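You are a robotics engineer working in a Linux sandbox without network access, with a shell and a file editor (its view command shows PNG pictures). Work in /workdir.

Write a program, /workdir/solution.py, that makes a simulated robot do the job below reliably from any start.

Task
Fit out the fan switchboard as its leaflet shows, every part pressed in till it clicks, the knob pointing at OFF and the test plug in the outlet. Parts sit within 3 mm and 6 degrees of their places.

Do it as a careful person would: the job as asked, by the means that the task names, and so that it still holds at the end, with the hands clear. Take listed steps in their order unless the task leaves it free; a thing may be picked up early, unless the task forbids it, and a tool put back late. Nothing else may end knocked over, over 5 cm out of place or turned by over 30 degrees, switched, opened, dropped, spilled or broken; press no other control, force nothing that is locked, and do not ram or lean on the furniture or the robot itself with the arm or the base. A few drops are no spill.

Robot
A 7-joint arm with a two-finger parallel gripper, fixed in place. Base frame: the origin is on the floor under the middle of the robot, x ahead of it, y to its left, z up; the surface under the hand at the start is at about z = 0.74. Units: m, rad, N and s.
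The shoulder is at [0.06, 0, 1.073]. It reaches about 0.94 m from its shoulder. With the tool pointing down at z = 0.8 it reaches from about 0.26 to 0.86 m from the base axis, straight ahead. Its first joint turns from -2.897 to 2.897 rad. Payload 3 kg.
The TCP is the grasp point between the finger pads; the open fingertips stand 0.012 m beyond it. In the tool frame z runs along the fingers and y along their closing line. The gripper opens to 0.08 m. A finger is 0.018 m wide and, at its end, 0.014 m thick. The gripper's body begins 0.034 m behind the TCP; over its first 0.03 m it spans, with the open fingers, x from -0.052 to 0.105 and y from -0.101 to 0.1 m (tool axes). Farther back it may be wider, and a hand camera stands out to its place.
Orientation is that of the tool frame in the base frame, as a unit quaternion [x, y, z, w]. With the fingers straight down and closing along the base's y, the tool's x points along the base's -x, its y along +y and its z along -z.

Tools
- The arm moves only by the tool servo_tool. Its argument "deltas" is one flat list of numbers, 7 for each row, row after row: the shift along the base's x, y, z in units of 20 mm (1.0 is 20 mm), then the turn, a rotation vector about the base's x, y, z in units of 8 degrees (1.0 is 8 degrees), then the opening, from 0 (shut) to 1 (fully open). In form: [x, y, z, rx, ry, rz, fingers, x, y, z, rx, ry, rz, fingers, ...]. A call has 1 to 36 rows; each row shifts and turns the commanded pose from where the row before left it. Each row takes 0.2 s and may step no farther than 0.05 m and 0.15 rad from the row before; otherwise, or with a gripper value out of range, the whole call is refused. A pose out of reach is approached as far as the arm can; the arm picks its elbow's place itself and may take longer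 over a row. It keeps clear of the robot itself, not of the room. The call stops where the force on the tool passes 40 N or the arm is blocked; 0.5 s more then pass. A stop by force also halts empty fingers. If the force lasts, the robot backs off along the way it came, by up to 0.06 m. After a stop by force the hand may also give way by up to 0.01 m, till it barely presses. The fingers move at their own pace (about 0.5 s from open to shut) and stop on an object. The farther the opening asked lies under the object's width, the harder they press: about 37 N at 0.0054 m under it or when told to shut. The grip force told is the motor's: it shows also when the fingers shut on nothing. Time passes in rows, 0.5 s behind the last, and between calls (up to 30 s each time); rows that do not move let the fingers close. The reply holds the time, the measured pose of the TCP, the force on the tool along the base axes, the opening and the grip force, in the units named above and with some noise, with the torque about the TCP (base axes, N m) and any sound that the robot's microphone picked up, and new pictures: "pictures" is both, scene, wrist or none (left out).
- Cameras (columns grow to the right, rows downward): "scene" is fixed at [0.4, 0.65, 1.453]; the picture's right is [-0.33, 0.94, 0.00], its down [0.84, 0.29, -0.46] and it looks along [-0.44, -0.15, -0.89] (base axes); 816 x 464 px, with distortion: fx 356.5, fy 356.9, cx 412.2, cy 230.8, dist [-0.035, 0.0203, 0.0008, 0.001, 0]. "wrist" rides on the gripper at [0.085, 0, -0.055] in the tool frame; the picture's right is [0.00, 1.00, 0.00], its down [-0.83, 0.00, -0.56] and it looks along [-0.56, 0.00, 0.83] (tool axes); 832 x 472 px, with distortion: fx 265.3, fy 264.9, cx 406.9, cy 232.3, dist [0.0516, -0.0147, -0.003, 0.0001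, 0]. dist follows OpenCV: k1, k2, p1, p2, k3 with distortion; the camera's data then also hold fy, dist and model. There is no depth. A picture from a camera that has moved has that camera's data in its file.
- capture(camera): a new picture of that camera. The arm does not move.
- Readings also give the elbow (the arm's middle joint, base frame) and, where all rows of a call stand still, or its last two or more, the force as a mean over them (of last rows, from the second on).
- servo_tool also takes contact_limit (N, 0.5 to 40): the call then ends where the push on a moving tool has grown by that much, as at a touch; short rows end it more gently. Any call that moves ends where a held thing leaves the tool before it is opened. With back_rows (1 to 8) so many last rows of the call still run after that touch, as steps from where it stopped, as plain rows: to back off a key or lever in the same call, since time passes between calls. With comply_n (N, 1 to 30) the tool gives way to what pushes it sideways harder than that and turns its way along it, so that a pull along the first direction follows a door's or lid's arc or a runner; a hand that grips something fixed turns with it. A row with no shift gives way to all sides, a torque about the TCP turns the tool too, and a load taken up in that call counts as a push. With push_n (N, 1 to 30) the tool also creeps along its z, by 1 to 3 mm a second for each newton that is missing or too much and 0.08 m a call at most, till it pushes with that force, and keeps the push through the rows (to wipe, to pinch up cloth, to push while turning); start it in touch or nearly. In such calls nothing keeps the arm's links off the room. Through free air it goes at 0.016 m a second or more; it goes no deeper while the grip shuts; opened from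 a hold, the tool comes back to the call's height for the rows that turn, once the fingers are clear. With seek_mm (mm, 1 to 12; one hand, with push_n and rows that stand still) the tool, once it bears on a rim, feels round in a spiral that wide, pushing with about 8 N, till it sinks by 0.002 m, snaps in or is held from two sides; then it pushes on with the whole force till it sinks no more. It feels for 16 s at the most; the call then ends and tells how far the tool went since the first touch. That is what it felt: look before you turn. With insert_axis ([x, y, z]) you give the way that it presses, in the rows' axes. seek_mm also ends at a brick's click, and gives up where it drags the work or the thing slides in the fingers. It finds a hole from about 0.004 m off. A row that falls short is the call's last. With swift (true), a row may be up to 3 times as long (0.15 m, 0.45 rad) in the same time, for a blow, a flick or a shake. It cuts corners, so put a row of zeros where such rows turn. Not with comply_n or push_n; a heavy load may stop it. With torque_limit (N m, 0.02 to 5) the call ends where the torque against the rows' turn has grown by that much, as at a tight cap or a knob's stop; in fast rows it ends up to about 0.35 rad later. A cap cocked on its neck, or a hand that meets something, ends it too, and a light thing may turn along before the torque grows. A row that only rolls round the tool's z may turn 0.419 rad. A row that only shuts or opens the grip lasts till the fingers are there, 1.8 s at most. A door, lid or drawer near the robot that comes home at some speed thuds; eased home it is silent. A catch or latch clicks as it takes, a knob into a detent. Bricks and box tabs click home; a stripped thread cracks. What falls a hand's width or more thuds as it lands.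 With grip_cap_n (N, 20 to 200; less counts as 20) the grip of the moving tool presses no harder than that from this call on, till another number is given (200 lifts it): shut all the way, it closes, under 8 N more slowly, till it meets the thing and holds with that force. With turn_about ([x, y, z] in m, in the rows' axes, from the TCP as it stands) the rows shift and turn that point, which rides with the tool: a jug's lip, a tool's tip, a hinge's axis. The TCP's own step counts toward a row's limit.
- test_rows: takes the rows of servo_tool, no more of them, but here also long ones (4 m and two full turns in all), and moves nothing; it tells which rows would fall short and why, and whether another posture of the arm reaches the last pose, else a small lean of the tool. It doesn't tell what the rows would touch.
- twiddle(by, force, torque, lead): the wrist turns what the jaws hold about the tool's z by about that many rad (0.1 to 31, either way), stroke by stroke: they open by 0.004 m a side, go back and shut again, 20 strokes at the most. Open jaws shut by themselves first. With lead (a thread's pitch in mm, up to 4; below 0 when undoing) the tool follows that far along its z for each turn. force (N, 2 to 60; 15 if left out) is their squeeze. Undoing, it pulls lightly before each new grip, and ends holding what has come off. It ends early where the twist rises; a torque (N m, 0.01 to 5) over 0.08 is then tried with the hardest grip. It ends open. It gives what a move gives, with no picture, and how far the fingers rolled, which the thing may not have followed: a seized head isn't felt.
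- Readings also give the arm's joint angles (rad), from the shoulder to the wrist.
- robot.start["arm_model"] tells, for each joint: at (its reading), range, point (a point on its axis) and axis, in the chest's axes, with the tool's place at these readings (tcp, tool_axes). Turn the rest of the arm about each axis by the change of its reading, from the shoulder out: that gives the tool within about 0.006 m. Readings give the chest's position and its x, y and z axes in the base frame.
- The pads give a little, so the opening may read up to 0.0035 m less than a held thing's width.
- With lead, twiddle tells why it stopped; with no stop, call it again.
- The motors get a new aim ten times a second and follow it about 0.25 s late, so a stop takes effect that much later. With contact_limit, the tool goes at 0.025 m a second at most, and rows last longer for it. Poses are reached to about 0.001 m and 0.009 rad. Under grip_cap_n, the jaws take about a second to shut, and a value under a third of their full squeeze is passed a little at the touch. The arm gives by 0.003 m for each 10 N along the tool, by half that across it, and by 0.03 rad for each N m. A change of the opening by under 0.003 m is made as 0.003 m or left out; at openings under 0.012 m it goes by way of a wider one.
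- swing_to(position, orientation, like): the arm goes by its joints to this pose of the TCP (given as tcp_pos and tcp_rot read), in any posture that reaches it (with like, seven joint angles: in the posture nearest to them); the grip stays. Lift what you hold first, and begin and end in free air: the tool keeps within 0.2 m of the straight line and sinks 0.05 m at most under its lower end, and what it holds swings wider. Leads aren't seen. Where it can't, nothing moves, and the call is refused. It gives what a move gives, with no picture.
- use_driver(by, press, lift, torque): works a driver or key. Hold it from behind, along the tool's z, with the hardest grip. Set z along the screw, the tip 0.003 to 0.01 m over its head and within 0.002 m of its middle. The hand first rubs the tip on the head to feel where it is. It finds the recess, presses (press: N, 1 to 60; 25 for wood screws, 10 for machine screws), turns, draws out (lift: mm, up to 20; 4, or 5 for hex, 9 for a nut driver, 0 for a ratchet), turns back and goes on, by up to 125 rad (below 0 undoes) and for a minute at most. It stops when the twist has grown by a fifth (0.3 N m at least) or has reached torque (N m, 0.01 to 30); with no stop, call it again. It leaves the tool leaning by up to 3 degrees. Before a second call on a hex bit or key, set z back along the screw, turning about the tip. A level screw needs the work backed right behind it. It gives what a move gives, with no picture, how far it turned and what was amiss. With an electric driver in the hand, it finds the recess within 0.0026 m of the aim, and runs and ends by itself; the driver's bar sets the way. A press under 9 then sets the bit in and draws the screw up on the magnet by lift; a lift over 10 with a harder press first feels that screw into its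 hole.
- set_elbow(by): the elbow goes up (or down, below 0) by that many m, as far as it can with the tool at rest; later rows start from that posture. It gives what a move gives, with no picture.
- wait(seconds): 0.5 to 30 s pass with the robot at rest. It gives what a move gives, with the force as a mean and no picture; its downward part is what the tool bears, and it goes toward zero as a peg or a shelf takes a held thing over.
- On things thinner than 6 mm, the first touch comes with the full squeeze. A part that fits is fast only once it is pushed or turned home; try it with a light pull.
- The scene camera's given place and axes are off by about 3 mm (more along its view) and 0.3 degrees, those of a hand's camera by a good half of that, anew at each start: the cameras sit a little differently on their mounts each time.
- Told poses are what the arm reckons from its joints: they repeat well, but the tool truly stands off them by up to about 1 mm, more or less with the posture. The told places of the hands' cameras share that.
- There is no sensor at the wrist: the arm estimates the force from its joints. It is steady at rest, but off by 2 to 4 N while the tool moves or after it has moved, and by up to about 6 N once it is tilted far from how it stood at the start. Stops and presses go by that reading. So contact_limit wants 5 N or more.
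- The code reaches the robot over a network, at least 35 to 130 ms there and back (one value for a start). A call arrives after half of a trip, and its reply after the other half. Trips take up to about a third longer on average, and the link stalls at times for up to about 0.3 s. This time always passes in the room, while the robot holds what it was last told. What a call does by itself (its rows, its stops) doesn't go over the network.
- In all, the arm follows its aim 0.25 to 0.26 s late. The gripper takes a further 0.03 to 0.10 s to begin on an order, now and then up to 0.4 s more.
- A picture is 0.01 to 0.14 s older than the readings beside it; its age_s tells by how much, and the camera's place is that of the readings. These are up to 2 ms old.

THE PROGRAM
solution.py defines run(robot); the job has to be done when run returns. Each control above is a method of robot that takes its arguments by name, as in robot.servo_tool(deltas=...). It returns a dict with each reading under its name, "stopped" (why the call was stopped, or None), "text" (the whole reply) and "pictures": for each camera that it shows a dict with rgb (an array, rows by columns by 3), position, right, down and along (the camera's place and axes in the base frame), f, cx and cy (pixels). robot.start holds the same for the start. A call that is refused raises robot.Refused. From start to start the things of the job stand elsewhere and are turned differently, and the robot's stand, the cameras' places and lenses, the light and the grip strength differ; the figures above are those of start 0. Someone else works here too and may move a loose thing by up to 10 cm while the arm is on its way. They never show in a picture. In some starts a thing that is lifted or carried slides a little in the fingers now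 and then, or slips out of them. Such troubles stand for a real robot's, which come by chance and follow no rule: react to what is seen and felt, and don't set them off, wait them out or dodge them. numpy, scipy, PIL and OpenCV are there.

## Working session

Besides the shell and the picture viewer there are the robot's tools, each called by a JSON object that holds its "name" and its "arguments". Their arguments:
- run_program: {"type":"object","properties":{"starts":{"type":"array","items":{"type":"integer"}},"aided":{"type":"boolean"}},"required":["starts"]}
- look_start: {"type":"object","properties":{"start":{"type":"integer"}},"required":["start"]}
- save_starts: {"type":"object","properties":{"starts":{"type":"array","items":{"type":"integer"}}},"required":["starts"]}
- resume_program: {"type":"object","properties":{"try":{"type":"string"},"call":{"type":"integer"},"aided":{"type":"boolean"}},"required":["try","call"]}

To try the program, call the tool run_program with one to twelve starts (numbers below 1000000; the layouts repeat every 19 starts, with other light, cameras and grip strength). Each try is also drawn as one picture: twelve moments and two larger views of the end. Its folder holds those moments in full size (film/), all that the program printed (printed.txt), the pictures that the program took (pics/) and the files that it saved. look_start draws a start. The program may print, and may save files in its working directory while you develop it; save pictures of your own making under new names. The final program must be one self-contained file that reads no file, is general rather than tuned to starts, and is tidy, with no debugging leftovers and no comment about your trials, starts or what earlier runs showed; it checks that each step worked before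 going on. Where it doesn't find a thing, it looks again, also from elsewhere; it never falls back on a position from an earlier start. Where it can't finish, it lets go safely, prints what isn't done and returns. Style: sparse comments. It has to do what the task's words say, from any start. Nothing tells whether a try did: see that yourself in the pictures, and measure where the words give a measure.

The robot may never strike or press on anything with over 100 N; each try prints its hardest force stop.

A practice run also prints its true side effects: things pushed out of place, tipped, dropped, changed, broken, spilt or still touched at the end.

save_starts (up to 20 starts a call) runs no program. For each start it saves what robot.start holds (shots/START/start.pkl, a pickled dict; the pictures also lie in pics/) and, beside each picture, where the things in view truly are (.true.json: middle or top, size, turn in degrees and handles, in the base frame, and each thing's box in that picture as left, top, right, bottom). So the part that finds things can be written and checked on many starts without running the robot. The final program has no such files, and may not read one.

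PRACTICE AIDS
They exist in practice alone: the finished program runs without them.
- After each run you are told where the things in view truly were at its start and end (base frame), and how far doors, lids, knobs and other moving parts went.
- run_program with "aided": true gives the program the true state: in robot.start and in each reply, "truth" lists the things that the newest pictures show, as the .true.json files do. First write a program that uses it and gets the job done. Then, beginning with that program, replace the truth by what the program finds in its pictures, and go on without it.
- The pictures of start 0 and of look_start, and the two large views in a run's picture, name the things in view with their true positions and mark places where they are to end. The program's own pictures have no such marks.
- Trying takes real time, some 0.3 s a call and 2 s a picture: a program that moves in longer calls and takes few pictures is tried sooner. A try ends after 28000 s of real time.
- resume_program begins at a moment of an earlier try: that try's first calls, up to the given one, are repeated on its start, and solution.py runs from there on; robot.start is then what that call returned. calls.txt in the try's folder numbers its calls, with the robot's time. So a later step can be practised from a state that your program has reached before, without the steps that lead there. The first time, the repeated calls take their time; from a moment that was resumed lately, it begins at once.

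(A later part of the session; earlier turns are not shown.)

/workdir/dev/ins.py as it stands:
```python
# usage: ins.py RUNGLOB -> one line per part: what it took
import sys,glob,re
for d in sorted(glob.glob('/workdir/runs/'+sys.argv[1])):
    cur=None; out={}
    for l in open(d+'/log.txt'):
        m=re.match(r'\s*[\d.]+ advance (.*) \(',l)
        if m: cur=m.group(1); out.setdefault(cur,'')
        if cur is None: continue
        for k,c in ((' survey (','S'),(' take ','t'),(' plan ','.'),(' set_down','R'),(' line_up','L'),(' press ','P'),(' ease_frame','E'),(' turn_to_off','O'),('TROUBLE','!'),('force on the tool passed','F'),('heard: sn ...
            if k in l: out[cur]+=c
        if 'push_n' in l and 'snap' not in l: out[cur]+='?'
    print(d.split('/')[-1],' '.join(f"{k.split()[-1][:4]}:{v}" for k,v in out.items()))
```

```bash
cd /workdir && python3 dev/ins.py '034*' | cut -c1-330; for s in 122 124 126; do echo == $s; L=runs/034_start$s/log.txt; n=$(grep -n 'advance test plug' $L | head -1 | cut -d: -f1); tail -n +$n $L | grep -E ' plan | track |TROUBLE|   test plug |no reach|DROPPED|view' | awk '/view/{v=$3; next} {print "v"v, $0}' | cut -c1-170 | head -12; done
```

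```text
034_start121 fuse:St.D!St.Rt..L* lamp:t.D!St.Rt.Rt..L* swit:t.L* swit:t.D!St.Rv!St.Rt..Rt.L* regu:t.L* outl:t.D!St.L* fram:t.D!St.v!St.LP* knob:t.D!St.L* plug:t.Rt.D!St.L*
034_start122 fuse:St.D!St.Rt..LF* lamp:t.D!St.L* swit:t.L* swit:t.L* regu:t.L* outl:t.L* fram:t.D!St.LP* knob:t.D!St.L* plug:t.D!Stt!Stt!Stt!Stt!Stt!Stt!Stt!Stt!Stt!Stt!Stt!Stt!Stt!Stt!Stt!Stt!Stt!S
034_start123 fuse:St.L* lamp:t.D!St.L* swit:t.L* swit:t.L* regu:t.D!St.L* outl:t.D!St.L* fram:t.D!St.LP* knob:t.v!St.L* plug:t.RD!St.L*
034_start124 fuse:St.D!St.Rv!Stt!St.Rt.!St.Rt..Rt..L* lamp:t.D!St.Rt.Rt..L* swit:t.D!St.L* swit:t.D!St.Rt..L* regu:t.D!St.LF?* outl:t.D!St.L* fram:t.D!St.v!St.LP* knob:t.L* plug:t.!Stt!Stt!Stt!Stt!Stt!Stt!Stt!Stt!Stt!Stt!Stt!Stt!Stt!Stt!Stt!Stt!Stt!S
034_start125 fuse:St.RD!St.Rt.Rt..LF* lamp:t.D!USt.L* swit:t.D!St.Rt.L* swit:t.D!St.!St.L* regu:t.L* outl:t.L* fram:t.D!SUt.LEPF* knob:t.D!St.L* plug:t.D!St.L*
034_start126 fuse:St.D!St.!St.!St.!S!S!St.!St.!St.!S!St.Rt..L* lamp:t.L* swit:t.L* swit:t.D!St.LF* regu:t.L* outl:t.D!St.Rt...Rt..LF?P* fram:t.D!St.L!St..LP* knob:t.D!St.Rt..Rt..L* plug:t.D!Stt!Stt!Stt!Stt!Stt!Stt!Stt!Stt!Stt!Stt!Stt!Stt!Stt!Stt!Stt!Stt!Stt!S
== 122
v  573.3  plan test plug grip [  0.   0. -33.   0.   0.   0.] gap 53 rest None 0.1s
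v69  580.0   track [115.3 155.2 -38.6  -2.1   9.5 148.5] moved [-0.4  0.5 -0.9  0.1  0.  -0.2] e0.94 c0.85 m0.86
v69  588.6    DROPPED test plug row 7 [  98.5  104.4   63.8  133.3 -119.1    6. ]
v69  590.8 TROUBLE practice drop
v76  616.7    test plug [  54.3  221.8    3.6   89.6 -155.8   -1.6]
v76  616.7 TROUBLE the hand finds no way to take the test plug
v83  659.5    test plug [  54.1  222.     3.    90.  -155.4   -1.1]
v83  659.5 TROUBLE the hand finds no way to take the test plug
v90  700.6    test plug [  54.5  221.3    3.8   89.5 -155.5   -3.1]
v90  700.6 TROUBLE the hand finds no way to take the test plug
v97  739.2    test plug [  54.5  221.4    3.6   89.8 -155.8   -1.4]
v97  739.2 TROUBLE the hand finds no way to take the test plug
== 124
v 1257.7  plan test plug grip [ -0.   -9.2 -32.9  11.8 -11.8  89.4] gap 51 rest [  60.  -120.   -40.5   -0.     0.  -150. ] 6.2s
v137 1269.6   track [125.2 166.8 -39.   -1.5   4.7 174.3] moved [ -1.1   7.8  -0.9  -0.2  -0.6 -18.1] e0.11 c0.00 m0.35
v137 1269.6 TROUBLE the test plug is not where it was
v144 1300.0    test plug [ 34.9 203.3   3.7 167.2 -65.3  -2.2]
v144 1300.0 TROUBLE the hand finds no way to take the test plug
v151 1342.7    test plug [ 35.3 203.    2.9 167.  -66.3  -2.5]
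v151 1342.7 TROUBLE the hand finds no way to take the test plug
v158 1385.1    test plug [  35.1  203.1    4.  -167.4   65.8    1.8]
v158 1385.1 TROUBLE the hand finds no way to take the test plug
v165 1424.1    test plug [ 35.  203.1   4.  167.3 -66.   -2.1]
v165 1424.1 TROUBLE the hand finds no way to take the test plug
v172 1462.9    test plug [ 35.2 203.1   3.4 167.4 -65.7  -2.4]
== 126
v 1536.9  plan test plug grip [   0.    0.  -33.   -0.   -0. -180.] gap 53 rest None 0.0s
v170 1543.3   track [184.5  87.  -39.4   0.2  -0.1 -73.4] moved [ 0.   0.1  0.8 -0.2 -0.2  0.1] e0.93 c0.85 m0.70
v170 1552.5    DROPPED test plug row 10 [  67.3    0.6   64.4 -180.    -0.7    0.2]
v170 1554.8 TROUBLE practice drop
v177 1586.0    test plug [184.2 100.  -20.8  81.9  44.4  46.4]
v177 1586.0 TROUBLE the hand finds no way to take the test plug
v184 1624.2    test plug [184.1  99.7 -20.1  82.   44.2  46.5]
v184 1624.2 TROUBLE the hand finds no way to take the test plug
v191 1661.6    test plug [184.2  99.8 -20.9  82.1  43.9  46.8]
v191 1661.6 TROUBLE the hand finds no way to take the test plug
v197 1695.3    no reach [-176.6  115.7  130.8  176.6  -10.    27.7]
v198 1699.3    test plug [184.   99.9 -20.9  81.8  44.3  46.8]
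```

```bash
cd /workdir && wc -l src/*.py && cat src/e_parts.py && cat src/g_plan.py
```

```text
   65 src/a_base.py
  192 src/b_shapes.py
  461 src/c_vision.py
  153 src/d_arm.py
  101 src/e_parts.py
  153 src/f_bench.py
  114 src/g_plan.py
  423 src/h_job.py
 1662 total


# ---------------------------------------------------------------- parts

GRIP = np.dtype([("tool", float, (4, 4)), ("point", float, 3), ("width", float), ("gap", float),
                 ("cost", float), ("seats", bool)])


def grips_round(point, heading, width, depths, seats=False, cost=0.0, pitches=range(0, 360, 15)):
    """Grips from all round a closing line, with the tips going those depths beyond the point."""
    point = np.array(point) * MM
    return [(hand_pose(point, (heading + side) * DEG, pitch * DEG) @ pose(Z * (depth - 12) * MM),
             point, width * MM, (width + slack) * MM,
             cost + 0.12 * (depths[0] - depth) + 0.05 * (13 - slack), seats and pitch == 0)
            for side, pitch, depth, slack in product((0, 180), pitches, depths, (13, 7))]


def grips_by_corners(size):
    """Shallow grips on any end or corner of a block, for when little of it stands out."""
    grips = []
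    for across, angle in product((X, -X, Y, -Y, Z, -Z), np.arange(0, 360, 15) * DEG):
        along = Rotation.from_rotvec(across * angle).apply(np.roll(across, 1))
        point = (Z * size / 2 - np.clip(30 * along, 7 - size / 2, size / 2 - 7)) * MM
        tool = pose(point - 8 * MM * along)
        tool[:3, :3] = np.c_[np.cross(across, along), across, along]
        width = abs(across @ size) * MM
        grips.append((tool, point, width, width + 14 * MM, 2.0, False))
    return grips


def alike(grips, grip):
    return norm(grips.tool[:, :3, :3] - grip.tool[:3, :3], axis=(1, 2)) < 0.01


@dataclass(eq=False)
class Part:
    """The seat is in the board's frame; the part first meets the board a stroke above it.

    It can be pressed at the points (x, y, z, finger gap), rights itself from its tilt and
    may be left turned by its play."""
    name: str
    shape: Shape
    seat: np.ndarray
    stroke: float
    grips: np.ndarray
    press_points: list
    reversible: bool = False
    tilt: float = 18 * DEG
    play: float = 6 * DEG
    place: np.ndarray = None
    mishap: np.ndarray = None
    tried_grasps: list = field(default_factory=list)
    offered: bool = False
    presses: int = 0
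    home: bool = False

    def likenesses(self, place):
        return place @ pose(turn=Z * np.pi * np.arange(1 + self.reversible)[:, None])

    def seen_from(self, goal):
        return max(inv(goal) @ self.likenesses(self.place), key=lambda offset: offset[0, 0])

    def misfit(self, goal):
        """The sideways shift, the rise of the highest corner and the turn against that place."""
        offset = self.seen_from(goal)
        moves = apply(offset, self.shape.corners) - self.shape.corners
        return (norm(moves.mean(0)[:2]), moves[:, 2].max(),
                norm(Rotation.from_matrix(offset[:3, :3]).as_rotvec()))


def parts_in_order():
    def part(name, shape, x, z, stroke, grips, press_points, **details):
        return Part(name, shape, pose(np.array([x, 0, z]) * MM), stroke * MM,
                    np.array(grips, GRIP).view(np.recarray), np.array(press_points) * MM, **details)

    def module_part(name, shape, x):
        width = np.ptp(shape.corners[:, 0]) / MM
        grips = (grips_round((0, 0, 25), 0, 45, (4,), seats=True)
                 + grips_round((0, 0, 25), 0, 45, (-1,), cost=0.6)
                 + grips_round((0, 0, 25), 90, width, (4, -1))
                 + grips_round((0, 0, 8), 0, 40, (4,), cost=0.6, pitches=range(90, 271, 30))
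                 + grips_by_corners(np.array([width - 1, 43, 30.5])))
        return part(name, shape, x, -18, 18, grips, [(0, 0, 29, 38)], reversible=width < 30)

    frame_grips = grips_round((104.1, 0, 7), 90, 26.75, (2.5,), seats=True)
    for x, y in product((0, -60, 60), (-35.4, 35.4)):
        frame_grips += grips_round((x, y, 7), 0, 24.15, (2.5,), seats=x == 0, cost=abs(x) / 100)
    knob_grips = [grip for aside in range(-80, 90, 20) for grip in grips_round(
        (0, 0, 10), 90 + aside, 24, (4, 0), seats=True, cost=abs(aside) / 300)]
    plug_grips = (grips_round((0, 0, 30), 0, 40, (9, 3), seats=True)
                  + grips_round((0, -10, 30), 90, 38, (9, 3)))
    return [module_part("fuse", FUSE, -78.75),
            module_part("lamp", LAMP, -56.25),
            module_part("first switch", SWITCH, -33.75),
            module_part("second switch", SWITCH, 33.75),
            module_part("regulator", REGULATOR, 0),
            module_part("outlet", OUTLET, 67.5),
            part("cover frame", FRAME, 0, 0, 11, frame_grips,
                 [(x, 0, 9, 60) for x in (0, -70, 70)], reversible=True),
            part("knob", KNOB, 0, 11, 10, knob_grips, [(0, 0, 17, 0)], play=3 * DEG),
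            part("test plug", PLUG, 67.5, -6, 17, plug_grips, [(0, 0, 43, 0)], tilt=9 * DEG)]


# ---------------------------------------------------------------- planning

HOVER = 0.045
REGRASP_COST = 2.5


def wrist_costs(tools):
    """A wrist that is bent outward is near its limit and apt to turn over."""
    turn, bend = np.abs(wrist_turn(tools)), wrist_bends(tools)
    costs = ((turn / (170 * DEG)) ** 6 + (lean(tools) / (40 * DEG)) ** 2
             + (0.5 - bend / (12 * DEG)).clip(0) ** 2)
    in_reach = norm(wrist_places(tools) - SHOULDER, axis=1) < UPPER_ARM + FOREARM - 5 * MM
    return np.where(in_reach & (turn < 170 * DEG) & (bend > -25 * DEG), costs, np.inf)


def grip_costs(reliefs, tools, grips):
    """How awkward each grip is with the tool at those poses."""
    costs = grips.cost + wrist_costs(tools)
    costs[(lean(tools) > 63 * DEG) | (np.abs(tools[:, 2, 1]) > 0.5)] = np.inf
    open_ = np.isfinite(costs)
    room, likely_room = (relief.hand_room(tools[open_], grips.gap[open_]) for relief in reliefs)
    costs[open_] += np.where(room > 1.9 * MM, 5 * np.exp(-room.clip(0) / (2 * MM)), np.inf)
    costs[open_] += (np.minimum(room, 4 * MM) - likely_room).clip(0) / (3 * MM)
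    costs[open_] += (-likely_room).clip(0) / MM
    return costs


def taking(place, grips):
    """Tool poses for those grips, more level than the part, which the fingers will square up."""
    tools, points = place @ grips.tool, apply(place, grips.point)
    slope = tools[..., 2:3, 1]
    turn = unit(np.cross(Z, tools[..., :3, 1])) * np.arcsin(slope.clip(-0.3, 0.3))
    return pose(points, turn) @ pose(-points) @ tools


def setting_down(part, rest, held):
    """Tool poses that leave the part at rest; it is let go tilted where that spares the hand."""
    tools = rest @ held
    excess = (lean(tools) - 20 * DEG).clip(0, part.tilt)
    tools = nudged(tools, turn=-unit(swing_from_upright(tools)) * excess[:, None])
    lowest = apply_each(tools @ inv(held), part.shape.corners)[..., 2].min(1)
    return nudged(tools, Z * (apply(rest, part.shape.corners)[:, 2].min() - lowest[:, None]))


def resting_places(bench, part, relief):
    turns = pose(-bench.frame[:3, 3]) @ bench.frame @ flat_turns(part.shape)
    rests = np.vstack([set_on(part.shape, turns, spot)
                       for spot in bench.free_spots(part, 216 // len(turns))])
    room = relief.room(apply_each(rests, part.shape.skin[0]) + Z * 0.01).min(1)
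    return rests[room > 5 * MM]


def plan_move(bench, arm, part):
    """Chooses a grip, and a rest to set the part down at where it must be taken again first.

    Returns the part's place as it is to be thought of, the grip, and the rest or None."""
    def taking_costs(tools):
        return grip_costs(reliefs, tools, grips) + sum(
            2 * np.exp(-2 * norm((tools - tried) * [1, 1, 1, 40], axis=(1, 2)) ** 2)
            for tried in part.tried_grasps)

    reliefs, grips = bench.reliefs(but=part), part.grips
    places = part.likenesses(part.place)
    grasps = np.array([taking(place, grips) for place in places])
    picking = np.array([taking_costs(tools) for tools in grasps])
    ends = bench.seat(part) @ grips.tool
    seating = np.where(grips.seats, wrist_costs(ends), np.inf)
    rests, ends, onward = [None], [ends], [seating]

    if (picking + seating).min() > REGRASP_COST + 1:
        options = resting_places(bench, part, reliefs[1])
        releases = [setting_down(part, rest, grips.tool) for rest in options]
        leaving = np.array([grip_costs(reliefs, tools, grips) for tools in releases])
        retaking = np.array([taking_costs(rest @ grips.tool) for rest in options])
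        still_to_go = seating
        for _ in range(3 * bool(len(options))):
            by_rest = REGRASP_COST + leaving + (retaking + still_to_go).min(1, keepdims=True)
            still_to_go = np.minimum(seating, by_rest.min(0))
        if len(options):
            rests, ends, onward = rests + list(options), ends + releases, onward + list(by_rest)

    totals = picking[:, None] + np.array(onward)
    for _ in range(20):
        which, where, how = np.unravel_index(totals.argmin(), totals.shape)
        if np.isinf(totals.min()):
            break
        grasp, end = grasps[which, how], ends[where][how]
        fetch = nudged(grasp, Z * HOVER), grasp, nudged(grasp, Z * HOVER)
        if arm.reaches(*fetch, nudged(end, Z * HOVER), end):
            return places[which], grips[how], rests[where]
        if arm.reaches(*fetch):
            totals[:, where, alike(grips, grips[how])] = np.inf
        else:
            totals[which, :, alike(grips, grips[how])] = np.inf
            part.tried_grasps.append(grasp)
    raise Trouble(f"the hand finds no way to take the {part.name}")


def plan_route(bench, start, goal, gap, load):
    """Stops that take the hand, and the points of its load, up, across and down to the goal."""
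    relief = bench.reliefs()[1]
    away = bench.frame[:3, 1]
    for lift, limit in sorted(product(np.arange(0, 0.16, 0.012), (0.3, 0.12, 0.06, 0, -0.06)),
                              key=lambda option: option[0] - 0.15 * option[1]):
        first, last = (at_height(end, max(start[2, 3], goal[2, 3]) + lift) for end in (start, goal))
        across = [first, *(nudged(end, -away * max(away @ (end - bench.frame)[:3, 3] - limit, 0))
                           for end in (first, last)), last]
        way = way_through(across, step=0.008, twist=0.05)
        room = min(relief.hand_room(way, gap).min(), relief.room(apply_each(way, load)).min())
        if room > 9 * MM:
            break
    return [*across, goal]
```

```bash
cd /workdir && cat src/h_job.py
```

```text
# ---------------------------------------------------------------- the job

CAMERA = np.array([0.085, 0, -0.055])
# The camera's place over the bench in mm, and the hand's heading and pitch in degrees.
LOOKOUTS = ((0, -40, 270, 90, -28), (-200, -60, 230, 25, -12), (-120, -170, 220, 75, -10),
            (140, -170, 220, 110, -10), (200, 20, 220, 180, -12), (190, 130, 230, 200, -12),
            (-100, 100, 240, 180, -20))
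FOUND, FOUND_IN_HAND = 0.95, 0.8
STEPS_PER_PART = 36


def overlaps(shape, place, things):
    return any(other.holds(apply(inv(where) @ place, shape.skin[0] - 3 * MM * shape.skin[1])).mean()
               > 0.08 for other, where in things)


class Job:
    def __init__(self, robot):
        self.arm = Arm(robot)
        self.parts = parts_in_order()
        self.bench = None
        self.mount = np.eye(4)
        self.surveys = 0
        self.held = self.grip = self.hold = self.grasp = None

    # ------------------------------------------------------------ moving and looking

    def go(self, goal):
        load = np.zeros((1, 3))
        if self.held:
            shape = self.held.shape
            load = apply(inv(self.hold), np.vstack([shape.skin[0], shape.corners]))
        if not self.arm.move(*plan_route(self.bench, self.arm.tool, goal, self.arm.gap, load)):
            raise Trouble("the arm was stopped on its way")
        if norm((self.arm.tool - goal)[:3, 3]) > 3 * MM:
            self.arm.move(goal)

    def look(self):
        self.arm.stay(pictures="wrist")
        picture = self.arm.state["pictures"]["wrist"]
        return View(picture, self.arm.tool, self.arm.opening, self.mount)

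    def find_board(self):
        """Looks down from above, to both sides if need be, until the board is seen."""
        self.arm.gap = 0.08
        start = self.arm.tool
        spots = grid(spaced(-0.9, 0.9, 0.008), spaced(-0.9, 0.9, 0.008), [TABLE]).reshape(-1, 3)
        spots = spots[np.abs(norm(spots[:, :2], axis=1) - 0.58) < 0.3]
        for aside in (0, -25, 25, -50, 50):
            heading = np.arctan2(start[1, 3], start[0, 3]) + aside * DEG
            self.arm.move(at_height(self.arm.tool, HIGH), hand_pose(
                (0.5 * np.cos(heading), 0.5 * np.sin(heading), HIGH), heading, -30 * DEG))
            view = self.look()
            green = view.colours[(*view.cells(view.project(spots)), MAT)] > 0.5
            if green.sum() > 100:
                on_mat = spots[within(wrapped(spots[green, :2]), spots[:, :2])]
                board = search(BOARD, on_mat, [view], tries=3)[0]
                if board.merit > 0.8:
                    self.bench = Bench(board.place, self.parts)
                    return
        raise Trouble("the switchboard is not to be seen")

    def walk_round(self):
        views = []
        for lookout in LOOKOUTS:
            x, y, z, heading, pitch = lookout + CHANCE.uniform(-1, 1, 5) * (
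                [25, 15, 10, 12, 4] if self.surveys else 0)
            hand = hand_pose((0, 0, 0), heading * DEG, pitch * DEG)
            for share in (1, 0.75, 0.5):
                eye = np.array([x * share, y * share, z]) * MM
                goal = self.bench.frame @ nudged(hand, eye - apply(hand, CAMERA))
                if self.arm.reaches(goal):
                    self.go(goal)
                    views.append(self.look())
                    break
        if len(views) < 3:
            self.arm.untwist()
            raise Trouble("the arm cannot get round the bench")
        return views

    def calibrate(self, views):
        """Fits the board together with how the camera sits on its mount."""
        def fit_from(start):
            def model(amounts):
                return start @ pose(amounts[:3], amounts[3:6]), pose(amounts[6:9], amounts[9:])
            amounts, agreement = match_edges(
                self.bench.assembly, views, model, np.r_[leeway(3, [0.3, 0.3, 2]), leeway(2, 0.3)],
                reaches=(6, 4, 3, 2, 1.5, 1.2))
            return agreement, *model(amounts)

        spots = self.bench.floor[::4, ::4].reshape(-1, 3)
        spots = spots[norm(spots - self.bench.frame[:3, 3], axis=1) < 0.12]
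        seen = search(BOARD, spots, views, tries=1)[0].place
        if seen[:3, 0] @ self.bench.board[:3, 0] < 0:
            seen = seen @ HALF_TURN
        agreement, board, self.mount = max(fit_from(self.bench.board), fit_from(seen),
                                           key=lambda found: found[0])
        if agreement < 0.3:
            raise Trouble("the switchboard cannot be made out")
        for view in views:
            view.mount = self.mount
        if not self.parts[0].offered and end_dividers(board, views).argmax():
            board = fit_from(board @ HALF_TURN)[1]
        self.bench = Bench(board, self.parts)

    def find_in_seat(self, part, views):
        seat = self.bench.seat(part)
        near = best_views(views, apply(seat, part.shape.corners), 3)
        places = [nudged(seat, Z * part.stroke * share) for share in (0, 0.5, 1)]
        sighting = track(part.shape, places, near, leeway([1, 1, 2], 1), leeway(3, 5),
                         self.bench.things())
        if sighting.merit > FOUND and sighting.edges > (0.45 if self.arm.clicked else 0.55):
            part.place = sighting.place
        else:
            self.arm.clicked = False

    def find_fallen(self, part, spots, views):
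        """Looks for the part on the board, and on those spots that are near the mishap."""
        others = [(other.shape, other.place) for other in self.parts if other.place is not None]
        near = spots[norm((spots - part.mishap)[:, :2], axis=1) < 0.15]
        sightings = [sighting for area in (self.bench.spots_on_board(), near) if len(area)
                     for sighting in search_by_edges(part.shape, area, views, self.bench.things())
                     if sighting.merit > FOUND and sighting.edges > 0.5
                     and not overlaps(part.shape, sighting.place, others)]
        if sightings:
            part.place = max(sightings, key=lambda sighting: sighting.merit).place

    def find_parts(self, views):
        """Gives each loose part the best sighting that no other thing accounts for."""
        loose = [part for part in self.parts if not part.home]
        for part in loose:
            part.place = None
        if loose[0].offered:
            self.find_in_seat(loose[0], views)
        sightings = []
        for spots, least in zip(self.bench.spots(), (1.3, 1.2, 1.1)):
            things = self.bench.things()
            for shape, place in things[1:]:
                spots = spots[norm(spots - apply(place, shape.middle), axis=1) > 0.025]
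            for shape in dict.fromkeys(part.shape for part in loose if part.place is None):
                sightings += zip(repeat(shape), search(shape, spots, views, things))
            sightings.sort(key=lambda pair: -pair[1].merit - 10 * pair[0].radius)
            for shape, sighting in sightings:
                wanted = [part for part in loose if part.shape is shape and part.place is None]
                if wanted and sighting.merit > least and not overlaps(
                        shape, sighting.place, self.bench.things()):
                    wanted[0].place = sighting.place
            if loose[0].place is None and loose[0].mishap is not None:
                self.find_fallen(loose[0], spots, views)

    def survey(self):
        self.arm.gap = 0.08
        views = self.walk_round()
        self.surveys += 1
        self.calibrate(views)
        self.bench.outline_mat(views)
        self.find_parts(views)
        self.bench.map_the_rest(views)

    def look_again(self, part, places, likely, possible):
        """Puts right the part's place from where the hand is; tells whether it showed clearly."""
        others = self.bench.things(part)
        sighting = track(part.shape, places, [self.look()], likely, possible, others)
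        part.place = sighting.place if sighting.merit > FOUND or sighting.edges > 0.75 else None
        if part.place is None:
            raise Trouble(f"the {part.name} is not where it was")
        return sighting.edges > 0.55

    def look_in_hand(self, view):
        """Puts right how the part is held: squared by the fingers, slid down, or as it lay."""
        self.check_hold()
        squared, as_it_lay = view.tool @ inv([self.grip.tool, self.hold])
        slid, *slid_far = (nudged(squared, -Z * slide * MM) for slide in (4, 11, 18))
        places = [squared, slid, as_it_lay, *slid_far]
        sighting = track(self.held.shape, places, [view], leeway([1.5, 1, 0.7], [0.25, 0.25, 0.3]),
                         leeway([4, 1, 4], [1.5, 8, 1.5]), tool=view.tool)
        if sighting.merit > FOUND_IN_HAND:
            self.hold = inv(sighting.place) @ view.tool
        return sighting.merit > FOUND_IN_HAND

    # ------------------------------------------------------------ handling

    def check_hold(self):
        if self.arm.opening < 0.012:
            raise Trouble(f"the {self.held.name} has left the fingers")

    def take(self, part):
        """Picks the part up; returns where it is to be set down, or None for its seat."""
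        part.presses = 0
        for _ in range(4):
            planned, grip, rest = plan_move(self.bench, self.arm, part)
            self.grip, self.grasp, self.arm.gap = grip, taking(planned, grip), grip.gap
            self.go(nudged(self.grasp, Z * HOVER))
            clear = self.look_again(part, [planned], leeway([2, 2, 0.7], [0.4, 0.4, 2]),
                                    leeway(4, 5))
            shift, rise, turn = part.misfit(planned)
            if max(shift, abs(rise)) < 3 * MM and turn < 6 * DEG:
                break
            if not clear:
                raise Trouble(f"the {part.name} is not where it was")
        else:
            raise Trouble(f"the {part.name} is not seen the same way twice")
        self.grasp = taking(part.place, grip)
        self.arm.move(nudged(self.grasp, Z * (HOVER - 0.01)), self.grasp, contact_limit=8)
        if norm((self.arm.tool - self.grasp)[:3, 3]) > 2.5 * MM:
            raise Trouble(f"the fingers met something on the way to the {part.name}")
        self.arm.set_gap(0)
        self.held, self.hold = part, inv(part.place) @ self.grasp
        part.place, self.arm.clicked = None, False
        if not -4 * MM < self.arm.opening - grip.width < 2 * MM:
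            raise Trouble(f"the fingers did not get hold of the {part.name}")
        self.arm.shift(Z * HOVER, step=0.015)
        self.check_hold()
        return rest

    def let_go(self, slack):
        if self.arm.opening > 0.012:
            self.held.place = self.arm.tool @ inv(self.hold)
        self.held = None
        self.arm.set_gap(self.arm.opening + slack)
        self.arm.shift(Z * HOVER, step=0.015)

    def lower_and_let_go(self, release):
        self.arm.move(nudged(release, -Z * 7 * MM), step=3 * MM, contact_limit=6)
        self.let_go(slack=8 * MM)

    def set_down(self, part, rest):
        self.go(nudged(setting_down(part, rest, self.hold[None])[0], Z * 0.025))
        self.look_in_hand(self.look())
        self.lower_and_let_go(setting_down(part, rest, self.hold[None])[0])
        part.place = rest
        part.tried_grasps.append(self.grasp)

    def line_up(self, part):
        """Brings the held part just over its seat, going by one picture of both.

        Returns the tool's pose for the seated part."""
        view = self.look()
        if not self.look_in_hand(view):
            raise Trouble(f"the {part.name} cannot be made out in the fingers")
        board, agreement = fit(self.bench.assembly, self.bench.board, [view],
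                               leeway([1, 1, 0.5], [0.1, 0.1, 0.3]),
                               [(part.shape, view.tool @ inv(self.hold))])
        if agreement < 0.3:
            raise Trouble("the switchboard is not where it was")
        seated = board @ part.seat @ self.hold
        if lean(seated) > 14 * DEG:
            raise Trouble(f"the {part.name} has turned in the fingers")
        ready = nudged(seated, Z * (part.stroke + 3 * MM))
        self.arm.move(at_height(seated, view.tool[2, 3]), ready, step=0.012)
        return seated

    def feel_in(self, part):
        """Feels for the seat with the held part and pushes it in; tells whether it entered."""
        seated = self.line_up(part)
        self.arm.stay(push_n=26, seek_mm=3, insert_axis=[0, 0, -1])
        self.check_hold()
        if not self.arm.clicked and (self.arm.tool - seated)[2, 3] > part.stroke - 3 * MM:
            self.arm.move(nudged(seated, Z * (part.stroke + 0.02)))
            return False
        self.arm.push_until_click()
        return True

    def insert(self, part):
        self.go(nudged(self.bench.seat(part) @ self.hold, Z * (part.stroke + 0.02)))
        part.offered = True
        if part.shape is FRAME:
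            self.arm.move(nudged(self.line_up(part), Z * (part.stroke - 3 * MM)), contact_limit=6)
        elif not any(self.feel_in(part) for _ in range(3)):
            raise Trouble(f"the {part.name} does not go in")
        self.let_go(slack=5 * MM)
        self.inspect(part)

    def press(self, part):
        part.presses += 1
        for x, y, z, gap in part.press_points:
            touch = self.bench.seat(part) @ hand_pose((x, y, z + 0.012), np.pi)
            self.arm.gap = gap
            self.go(nudged(touch, Z * (part.stroke + 0.012)))
            self.arm.move(touch, contact_limit=8)
            self.arm.push_until_click()
            self.arm.shift(Z * HOVER)
            if self.arm.clicked:
                break
        self.arm.gap = 0.07
        self.inspect(part)

    def ease_frame_down(self, part):
        """Slides the frame, with both fingertips, off the modules' edges where it rides on them."""
        seat, ways, tried = self.bench.seat(part), np.array([X, -X, Y, -Y]), np.zeros(4)
        for _ in range(4):
            offset, corners = part.seen_from(seat), raised(box(180, 45), 0)
            moves = apply(offset, corners) - corners
            slide = moves[moves[:, 2] > moves[:, 2].max() - 3 * MM].mean(0)
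            choice = np.argmax(ways @ (offset[2, :3] / DEG - 3 * slide / MM) - 8 * tried)
            tried[choice] += 1
            way = ways[choice]
            touch = hand_pose(Z * 16.5 * MM - way * ((part.shape.corners @ way).max() + 9 * MM),
                              np.pi if way[0] else np.pi / 2)
            beside, beyond = (seat @ nudged(touch, way * by * MM) for by in (-8, 2))
            self.arm.gap = 0.07 if way[1] else 0.05
            self.go(nudged(beside, Z * 0.025))
            if self.arm.move(beside, contact_limit=8):
                self.arm.move(beyond, step=3 * MM, contact_limit=10)
            self.arm.move(at_height(beside, self.arm.tool[2, 3]), nudged(beside, Z * HOVER))
            self.inspect(part)
            if self.is_started(part):
                return

    def turn_to_off(self, knob):
        """Turns the seated knob on its shaft, the short way round."""
        seat, grips = self.bench.seat(knob), knob.grips[knob.grips.seats]
        ends = seat @ grips.tool
        starts = seat @ pose(turn=Z * turn_between(seat, knob.place)[2]) @ grips.tool
        best = np.argmin(grips.cost + wrist_costs(starts) + wrist_costs(ends)
                         + np.abs(wrist_turn(starts) - wrist_turn(ends)))
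        self.arm.gap = grips.gap[best]
        self.go(nudged(starts[best], Z * HOVER))
        if self.arm.move(starts[best], contact_limit=8):
            self.arm.set_gap(0)
            self.arm.move(ends[best], torque_limit=0.6)
            self.arm.set_gap(grips.gap[best])
        self.arm.shift(Z * HOVER)
        self.inspect(knob)

    def inspect(self, part):
        seat = self.bench.seat(part)
        if self.arm.clicked:
            self.look_again(part, [seat], leeway([0.7, 0.7, 2], 0.7), leeway([1, 1, 3], 1))
        else:
            self.look_again(part, [nudged(seat, Z * 2 * MM), part.place], leeway(3, 5),
                            leeway(4, 5))
        if self.arm.clicked and part.shape is not KNOB and not self.is_home(part):
            raise Trouble(f"the {part.name} has clicked but is not seen in its place")

    def is_home(self, part):
        if not self.arm.clicked:
            return False
        shift, rise, turn = part.misfit(self.bench.seat(part))
        return shift < 3 * MM and abs(rise) < 4.5 * MM and turn < part.play

    def is_started(self, part):
        shift, rise, turn = part.misfit(self.bench.seat(part))
        return shift < 2.5 * MM and rise < part.stroke - 2.5 * MM and turn < 6 * DEG

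    def rides_on_modules(self, part):
        shift, _, turn = part.misfit(self.bench.seat(part))
        near = shift < 5 * MM and turn < 12 * DEG
        return part.shape is FRAME and near and not self.is_started(part)

    # ------------------------------------------------------------ the steps

    def advance(self, part):
        self.grasp = None
        if self.arm.is_twisted():
            self.arm.untwist()
        if part.place is None:
            self.survey()
            if part.place is None:
                raise Trouble(f"the {part.name} is not to be seen")
        elif self.arm.clicked and part.shape is KNOB:
            self.turn_to_off(part)
        elif self.is_started(part) and part.presses < 2:
            self.press(part)
        elif self.rides_on_modules(part):
            self.ease_frame_down(part)
        elif (rest := self.take(part)) is None:
            self.insert(part)
        else:
            self.set_down(part, rest)
        part.home = self.is_home(part)

    def free_hand(self):
        """Puts back what the hand still holds, and lifts the hand."""
        if self.held and self.arm.opening > 0.012:
            self.arm.move(*plan_route(self.bench, self.arm.tool, nudged(self.grasp, Z * 0.02),
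                                      self.arm.gap, apply(inv(self.hold), self.held.shape.corners)))
            self.lower_and_let_go(self.grasp)
        elif self.held:
            self.held = None
        if self.arm.tool[2, 3] < TABLE + 0.1:
            self.arm.shift(Z * HOVER)

    def install(self, part):
        """Works on the part until it is home; after any trouble the bench is looked over anew."""
        self.arm.clicked = False
        reason = f"the {part.name} did not click home"
        for _ in range(STEPS_PER_PART):
            if part.home:
                break
            try:
                self.advance(part)
            except (Trouble, self.arm.robot.Refused) as trouble:
                reason = trouble
                if self.grasp is not None:
                    part.tried_grasps.append(self.grasp)
                    part.mishap = self.arm.tool[:3, 3]
                self.free_hand()
                part.place = None
        if not part.home:
            raise Trouble(reason)

    def work(self):
        self.find_board()
        for part in self.parts:
            self.install(part)

    def withdraw(self):
        self.free_hand()
        self.arm.move(at_height(self.arm.tool, max(self.arm.tool[2, 3], TABLE + 0.22)))


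def run(robot):
    job = Job(robot)
    try:
        job.work()
    except Exception as trouble:
        print(f"Stopped: {trouble}.")
    job.withdraw()
    left = [part.name for part in job.parts if not part.home]
    print(f"Not fitted: {', '.join(left)}." if left else "All parts have clicked home.")
```

```bash
cd /workdir && cat src/a_base.py src/d_arm.py src/f_bench.py
```

```text
"""Fits out the fan switchboard: modules, cover frame, speed knob and test plug."""
from dataclasses import dataclass, field
from functools import cached_property
from itertools import product, repeat
from operator import itemgetter

import cv2
import numpy as np
from numpy.linalg import inv, norm
from scipy.ndimage import gaussian_filter, median_filter
from scipy.spatial import ConvexHull
from scipy.spatial.transform import Rotation

MM = 1e-3
DEG = np.pi / 180
X, Y, Z = np.eye(3)
TABLE = 0.74
DOWN = np.diag([-1.0, 1.0, -1.0, 1.0])
HALF_TURN = np.diag([-1.0, -1.0, 1.0, 1.0])


class Trouble(Exception):
    """A step that cannot be finished."""


# ---------------------------------------------------------------- poses

def pose(shift=(0, 0, 0), turn=(0, 0, 0)):
    shift, turn = np.broadcast_arrays(np.asarray(shift, float), np.asarray(turn, float))
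    out = np.zeros(shift.shape[:-1] + (4, 4))
    out[..., :3, :3] = Rotation.from_rotvec(turn.reshape(-1, 3).copy()).as_matrix().reshape(
        out[..., :3, :3].shape)
    out[..., :3, 3] = shift
    out[..., 3, 3] = 1
    return out


def apply(frame, points):
    return points @ frame[:3, :3].T + frame[:3, 3]


def unit(vectors):
    return vectors / np.maximum(norm(vectors, axis=-1, keepdims=True), 1e-12)


def turn_between(start, end):
    return Rotation.from_matrix(end[:3, :3] @ start[:3, :3].T).as_rotvec()


def nudged(frame, shift=(0, 0, 0), turn=(0, 0, 0)):
    """The frame shifted, and turned about its own origin, along the base's axes."""
    return pose(frame[..., :3, 3] + shift, turn) @ pose(-frame[..., :3, 3]) @ frame


def apply_each(frames, points):
    return points @ frames[..., :3, :3].swapaxes(-1, -2) + frames[..., None, :3, 3]


def at_height(frame, height):
    return nudged(frame, Z * (height - frame[2, 3]))


def hand_pose(place, heading, pitch=0.0):
    """Fingers down and the camera facing the heading; a pitch below 0 looks more steeply."""
    return pose(place, Z * heading) @ pose(turn=-Y * pitch) @ DOWN


# ---------------------------------------------------------------- arm

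STIFFNESS = 3000.0
FIRM = 29.0
SHOULDER = np.array([0.06, 0, 1.073])
UPPER_ARM, FOREARM, FOREARM_BEND = 0.327, 0.393, 12 * DEG
HIGH = 1.05


def swing_from_upright(tool):
    axis = np.cross(-Z, tool[..., :3, 2])
    return unit(axis) * lean(tool)[..., None]


def lean(tool):
    return np.arccos(np.clip(-tool[..., 2, 2], -1, 1))


def wrist_places(tools):
    along = tools[:, :3, 2]
    inward = (SHOULDER - tools[:, :3, 3]) * [1, 1, 0]
    inward = unit(inward - along * (inward * along).sum(1, keepdims=True))
    return tools[:, :3, 3] - 0.21 * along + 0.088 * inward


def wrist_bends(tools):
    """How far the hand is bent inward from the forearm, with the elbow up."""
    reach = wrist_places(tools) - SHOULDER
    length = norm(reach, axis=1)
    cosine = (length ** 2 + FOREARM ** 2 - UPPER_ARM ** 2) / (2 * length * FOREARM)
    forearm = np.arccos(-reach[:, 2] / length) - np.arccos(cosine.clip(-1, 1)) - FOREARM_BEND
    return forearm - np.arctan2((tools[:, :2, 2] * unit(reach[:, :2])).sum(1), -tools[:, 2, 2])


def wrist_middle(tool):
    return np.arctan2(tool[..., 1, 3], tool[..., 0, 3]) + 42 * DEG


def wrist_turn(tool):
    """How far the wrist is turned from the middle of its range."""
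    ahead = -(pose(turn=-swing_from_upright(tool)) @ tool)[..., :2, 0]
    heading = np.arctan2(ahead[..., 1], ahead[..., 0])
    return (heading - wrist_middle(tool) + np.pi) % (2 * np.pi) - np.pi


def way_between(start, end, step=0.035, twist=0.14):
    """The heading turns the way that the wrist's range allows, while the lean changes directly."""
    first, last = (wrist_middle(tool) + wrist_turn(tool) for tool in (start, end))
    tilt, last_tilt = swing_from_upright(start), swing_from_upright(end)
    shift, turn = end[:3, 3] - start[:3, 3], turn_between(start, end)
    direct = norm(turn) < 0.1
    angle = norm(turn) if direct else abs(last - first) + norm(last_tilt - tilt)
    count = int(max(1, np.ceil(norm(shift) / step), np.ceil(angle / twist)))
    shares = np.arange(1, count + 1)[:, None] / count
    if direct:
        return nudged(start, shift * shares, turn * shares)
    return (pose(start[:3, 3] + shift * shares, tilt + (last_tilt - tilt) * shares)
            @ pose(turn=Z * (first + (last - first) * shares)) @ DOWN)


def way_through(stops, **steps):
    """Poses from the first stop to the last; each stop comes twice, so as not to be cut off."""
    way = [stops[0]]
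    for stop in stops[1:]:
        if not np.allclose(way[-1], stop, atol=1e-5):
            way += [*way_between(way[-1], stop, **steps), stop]
    return np.array(way[:-1] if len(way) > 1 else way * 2)


class Arm:
    """The arm counts a part as clicked from its click until it is heard to pop out."""

    def __init__(self, robot):
        self.robot = robot
        self.state = robot.start
        self.gap = self.opening
        self.clicked = False

    @property
    def tool(self):
        return pose(self.state["tcp_pos"], Rotation.from_quat(self.state["tcp_rot"]).as_rotvec())

    @property
    def opening(self):
        return self.state["opening"]

    @property
    def push(self):
        return self.state["ft_force"][2]

    def rows(self, way):
        return [float(value) for start, end in zip(way, way[1:]) for value in (
            *(end[:3, 3] - start[:3, 3]) / 0.02, *turn_between(start, end) / (8 * DEG),
            min(self.gap / 0.08, 1))]

    def follow(self, way, **options):
        """Runs through the poses and tells whether nothing stopped it."""
        for first in range(0, len(way) - 1, 36):
            self.state = self.robot.servo_tool(deltas=self.rows(way[first:first + 37]), **options)
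            heard = "".join(line for line in self.state["text"].splitlines()
                            if line.startswith("heard"))
            clicked = self.clicked or "snap" in heard or "click" in heard
            self.clicked = clicked and "pop" not in heard
            if self.state["stopped"]:
                return False
        return True

    def move(self, *stops, step=0.035, **options):
        return self.follow(way_through([self.tool, *stops], step=step), **options)

    def shift(self, by, **options):
        return self.move(nudged(self.tool, by), **options)

    def stay(self, **options):
        return self.follow([self.tool] * 3, **options)

    def push_until_click(self):
        """Pushes down step by step, firmly at most, and eases off again."""
        for _ in range(14):
            if self.clicked or self.push > FIRM or not self.shift(-Z * 2.5 * MM):
                break
        if self.push > 3:
            self.shift(Z * self.push / STIFFNESS)

    def set_gap(self, gap):
        self.gap = gap
        self.follow([self.tool] * 2)

    def reaches(self, *stops):
        way = [self.tool]
        for stop in stops:
            way += list(way_between(way[-1], stop, step=0.4, twist=0.7))
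        return "fall short" not in self.robot.test_rows(deltas=self.rows(way))["text"]

    def is_twisted(self):
        joints = self.state["joint angles"]
        return abs(joints[2]) > 1.5 or abs(joints[4]) > 1.7

    def untwist(self):
        """Rises high over the bench and takes a plain posture there."""
        bearing = np.arctan2(self.tool[1, 3], self.tool[0, 3])
        outward = np.array([np.cos(bearing), np.sin(bearing), 0])
        high = hand_pose(0.45 * outward + Z * HIGH, bearing)
        if self.reaches(at_height(self.tool, HIGH - 0.1), high):
            self.move(at_height(self.tool, HIGH - 0.1), high)
        else:
            raising = pose(SHOULDER, np.cross(outward, Z) * np.arange(0, 0.31, 0.05)[:, None])
            self.follow(raising @ pose(-SHOULDER) @ self.tool)
        self.state = self.robot.swing_to(
            position=high[:3, 3].tolist(), like=[float(bearing), -0.4, 0, 2.4, 0, 1.1, 0],
            orientation=Rotation.from_matrix(high[:3, :3]).as_quat().tolist())


# ---------------------------------------------------------------- the bench

CELL = 2 * MM
CELL_X, CELL_Y = np.arange(-0.42, 0.46, CELL), np.arange(-0.40, 0.46, CELL)
MARGINS = np.float32([-12, -8, -4, 0, 2, 4, 6, 8, 10, 14, 20]) * MM
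LEAFLET_SLOPE = 2.0


def cell_of(points):
    return (np.rint((points[..., :2] - [CELL_X[0], CELL_Y[0]]) / CELL).astype(np.int32)
            .clip(0, [len(CELL_X) - 1, len(CELL_Y) - 1]))


def distance_to(cells):
    return cv2.distanceTransform(np.uint8(~cells), cv2.DIST_L2, 5) * CELL


def hand_lumps():
    """Lumps (x, y, z, half size, side on which it moves with the opening) that fill the hand."""
    finger = [(x, y, 12) for x in (-9, -3, 3, 9) for y in (0, 5, 10, 14)]
    finger += [(x, y, z) for x in (-9, 0, 9) for y, z in ((0, 3), (14, 3), (14, -6), (21, -14),
                                                          (27, -22))]
    body = [(x, y, -40) for x in np.linspace(-46, 46, 8) for y in np.linspace(-95, 95, 15)]
    body += [(x, y, z) for x in (-46, 46) for y in np.linspace(-95, 95, 7) for z in (-60, -85)]
    camera = [(x, y, z) for x in (60, 73, 86, 99) for y in (-24, -8, 8, 24) for z in (-47, -75)]
    moving = [(x * MM, side * y * MM, z * MM, 0, side) for x, y, z in finger for side in (-1, 1)]
    return np.array(moving + [(*np.multiply(point, MM), 8 * MM, 0) for point in body + camera])


HAND = hand_lumps()


class Relief:
    """Heights over the bench, for telling how much room a point has, or how much it lacks."""

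    def __init__(self, frame, heights):
        self.to_bench = inv(frame)
        self.widened = np.dstack([(cv2.dilate if margin > 0 else cv2.erode)(
            np.float32(heights), round_brush(round(abs(margin) / CELL))) for margin in MARGINS])

    def room(self, points):
        points = apply(self.to_bench, points)
        cells = cell_of(points)
        above = np.float32(points[..., 2:]) - self.widened[cells[..., 0], cells[..., 1]]
        return np.minimum(above, MARGINS).max(-1)

    def hand_room(self, tools, gaps):
        fingers = (tools[:, :3, 1] * np.reshape(gaps, (-1, 1)) / 2)[:, None] * HAND[:, 4:]
        room = (self.room(apply_each(tools, HAND[:, :3]) + fingers) - HAND[:, 3]).min(1)
        under_wrist = wrist_places(tools)[:, None] + raised(np.vstack([disc(9), disc(110)]), -65)
        return np.minimum(room, self.room(under_wrist).min(1))


class Bench:
    """Where things are. Its frame lies on the mat under the board, with y away from the robot."""

    def __init__(self, board, parts):
        self.board, self.parts = board, parts
        self.frame = board @ pose(Z * BOARD.corners[:, 2].min(),
                                  Z * np.pi * (board[:3, 1] @ board[:3, 3] < 0))
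        self.floor = apply(self.frame, grid(CELL_X, CELL_Y, [0.0])[:, :, 0])
        self.mat = self.bare = np.ones(self.floor.shape[:2], bool)
        self.leaflets, self.clutter = np.zeros((2, *self.mat.shape))

    @property
    def assembly(self):
        shape = BOARD
        for part in self.parts:
            if part.home:
                shape = shape.joined(part.shape, part.seat[:3, 3])
        return shape

    def seat(self, part):
        return self.board @ part.seat

    def things(self, but=None):
        return [(self.assembly, self.board)] + [
            (part.shape, part.place) for part in self.parts
            if part is not but and not part.home and part.place is not None]

    def heights(self, things):
        heights = np.zeros(self.mat.shape, np.float32)
        blocks = [apply(inv(self.frame) @ place, block) for shape, place in things
                  for block in shape.blocks]
        for block in sorted(blocks, key=lambda block: block[:, 2].max()):
            cv2.fillConvexPoly(heights, cv2.convexHull(cell_of(block)[:, ::-1].copy()),
                               block[:, 2].max())
        return heights

    def reliefs(self, but=None):
        """What is known to be in the way, and that together with what only may be."""
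        known = np.maximum(self.heights(self.things(but)), self.leaflets)
        return Relief(self.frame, known), Relief(self.frame, np.maximum(known, self.clutter))

    def outline_mat(self, views):
        green = sum(view.colours[(*view.cells(view.project(self.floor)), MAT)] > 0.5
                    for view in views)
        green = cv2.morphologyEx(np.uint8(green > 0), cv2.MORPH_OPEN, np.ones((5, 5)))
        self.bare = green > 0
        self.mat = cv2.fillConvexPoly(0 * green, cv2.convexHull(cv2.findNonZero(green)), 1) > 0

    def map_the_rest(self, views):
        """Finds the leaflets and other things by where they hide the mat."""
        things = self.things()
        levels = np.arange(0, 40, 6) * MM
        points = self.floor + Z * levels[:, None, None, None]
        green, strange = np.zeros((2, *points.shape[:-1]), int)
        for view in views:
            cells = view.cells(view.project(points))
            mat = view.colours[..., MAT] > 0.5
            known = view.cover([apply(place, block) for shape, place in things
                                for block in shape.blocks], 3)
            green += mat[cells]
            strange += (view.usable & ~mat & ~known)[cells]
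        filled = np.cumprod((green == 0) & (strange >= 2), axis=0).sum(0)
        clutter = cv2.morphologyEx(np.float32(filled * 5.5 * MM), cv2.MORPH_OPEN, np.ones((3, 3)))
        self.clutter = np.where(self.mat, clutter, (0.35 * distance_to(self.mat)).clip(0, 0.04))

        bare = np.uint8((green[0] > strange[0]) | (self.heights(things) > 0))
        _, patches, sizes, _ = cv2.connectedComponentsWithStats(
            cv2.morphologyEx(bare, cv2.MORPH_OPEN, np.ones((3, 3))))
        bare = patches == 1 + sizes[1:, cv2.CC_STAT_AREA].argmax()
        ends = np.where(bare, CELL_Y, -1).max(1)
        seen = (ends > 0.1) & (bare.sum(1) * CELL > 0.2)
        foot = np.interp(CELL_X, CELL_X[seen], median_filter(ends[seen], 75))
        self.leaflets = (LEAFLET_SLOPE * (CELL_Y - foot[:, None] + 3 * MM)).clip(0, 0.27)
        self.leaflets[:3] = np.maximum(self.leaflets[:3], 0.15)

    def spots(self):
        """Where loose parts may stand: on hidden patches of the mat, on all of it, or anywhere."""
        heights = self.heights(self.things()[:1])
        tops = self.floor + Z * heights[..., None]
        mat = self.mat & (heights < 0.03)
        patches = mat & ~self.bare & (distance_to(self.bare) < 0.03)
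        return [tops[::step, ::step][cells[::step, ::step]]
                for cells, step in ((patches, 2), (mat, 3), (distance_to(self.mat) < 0.09, 3))]

    def spots_on_board(self):
        heights = self.heights(self.things()[:1])
        bays = grid(spaced(-80, 80, 2), spaced(-12, 12, 2), [-22, -20, -14, -7]).reshape(-1, 3)
        return np.vstack([(self.floor + Z * heights[..., None])[heights > 0.03],
                          apply(self.board, bays * MM)])

    def free_spots(self, part, count):
        room = distance_to(self.heights(self.things(part)) + self.leaflets + self.clutter > 0)
        awkward = (0.3 * (abs(norm(self.floor[..., :2], axis=-1) - 0.53) - 0.12).clip(0)
                   + 0.3 * (CELL_Y - 0.08).clip(0)
                   + 0.03 * norm(self.floor - self.frame[:3, 3], axis=-1))
        merit = (room.clip(0, part.shape.radius + 0.03) - awkward)[::2, ::2].ravel()
        spots = self.floor[::2, ::2].reshape(-1, 3)[np.argsort(-merit)[:3000]]
        return distinct(spots, lambda a, b: norm(a - b) < 0.06, count)
```

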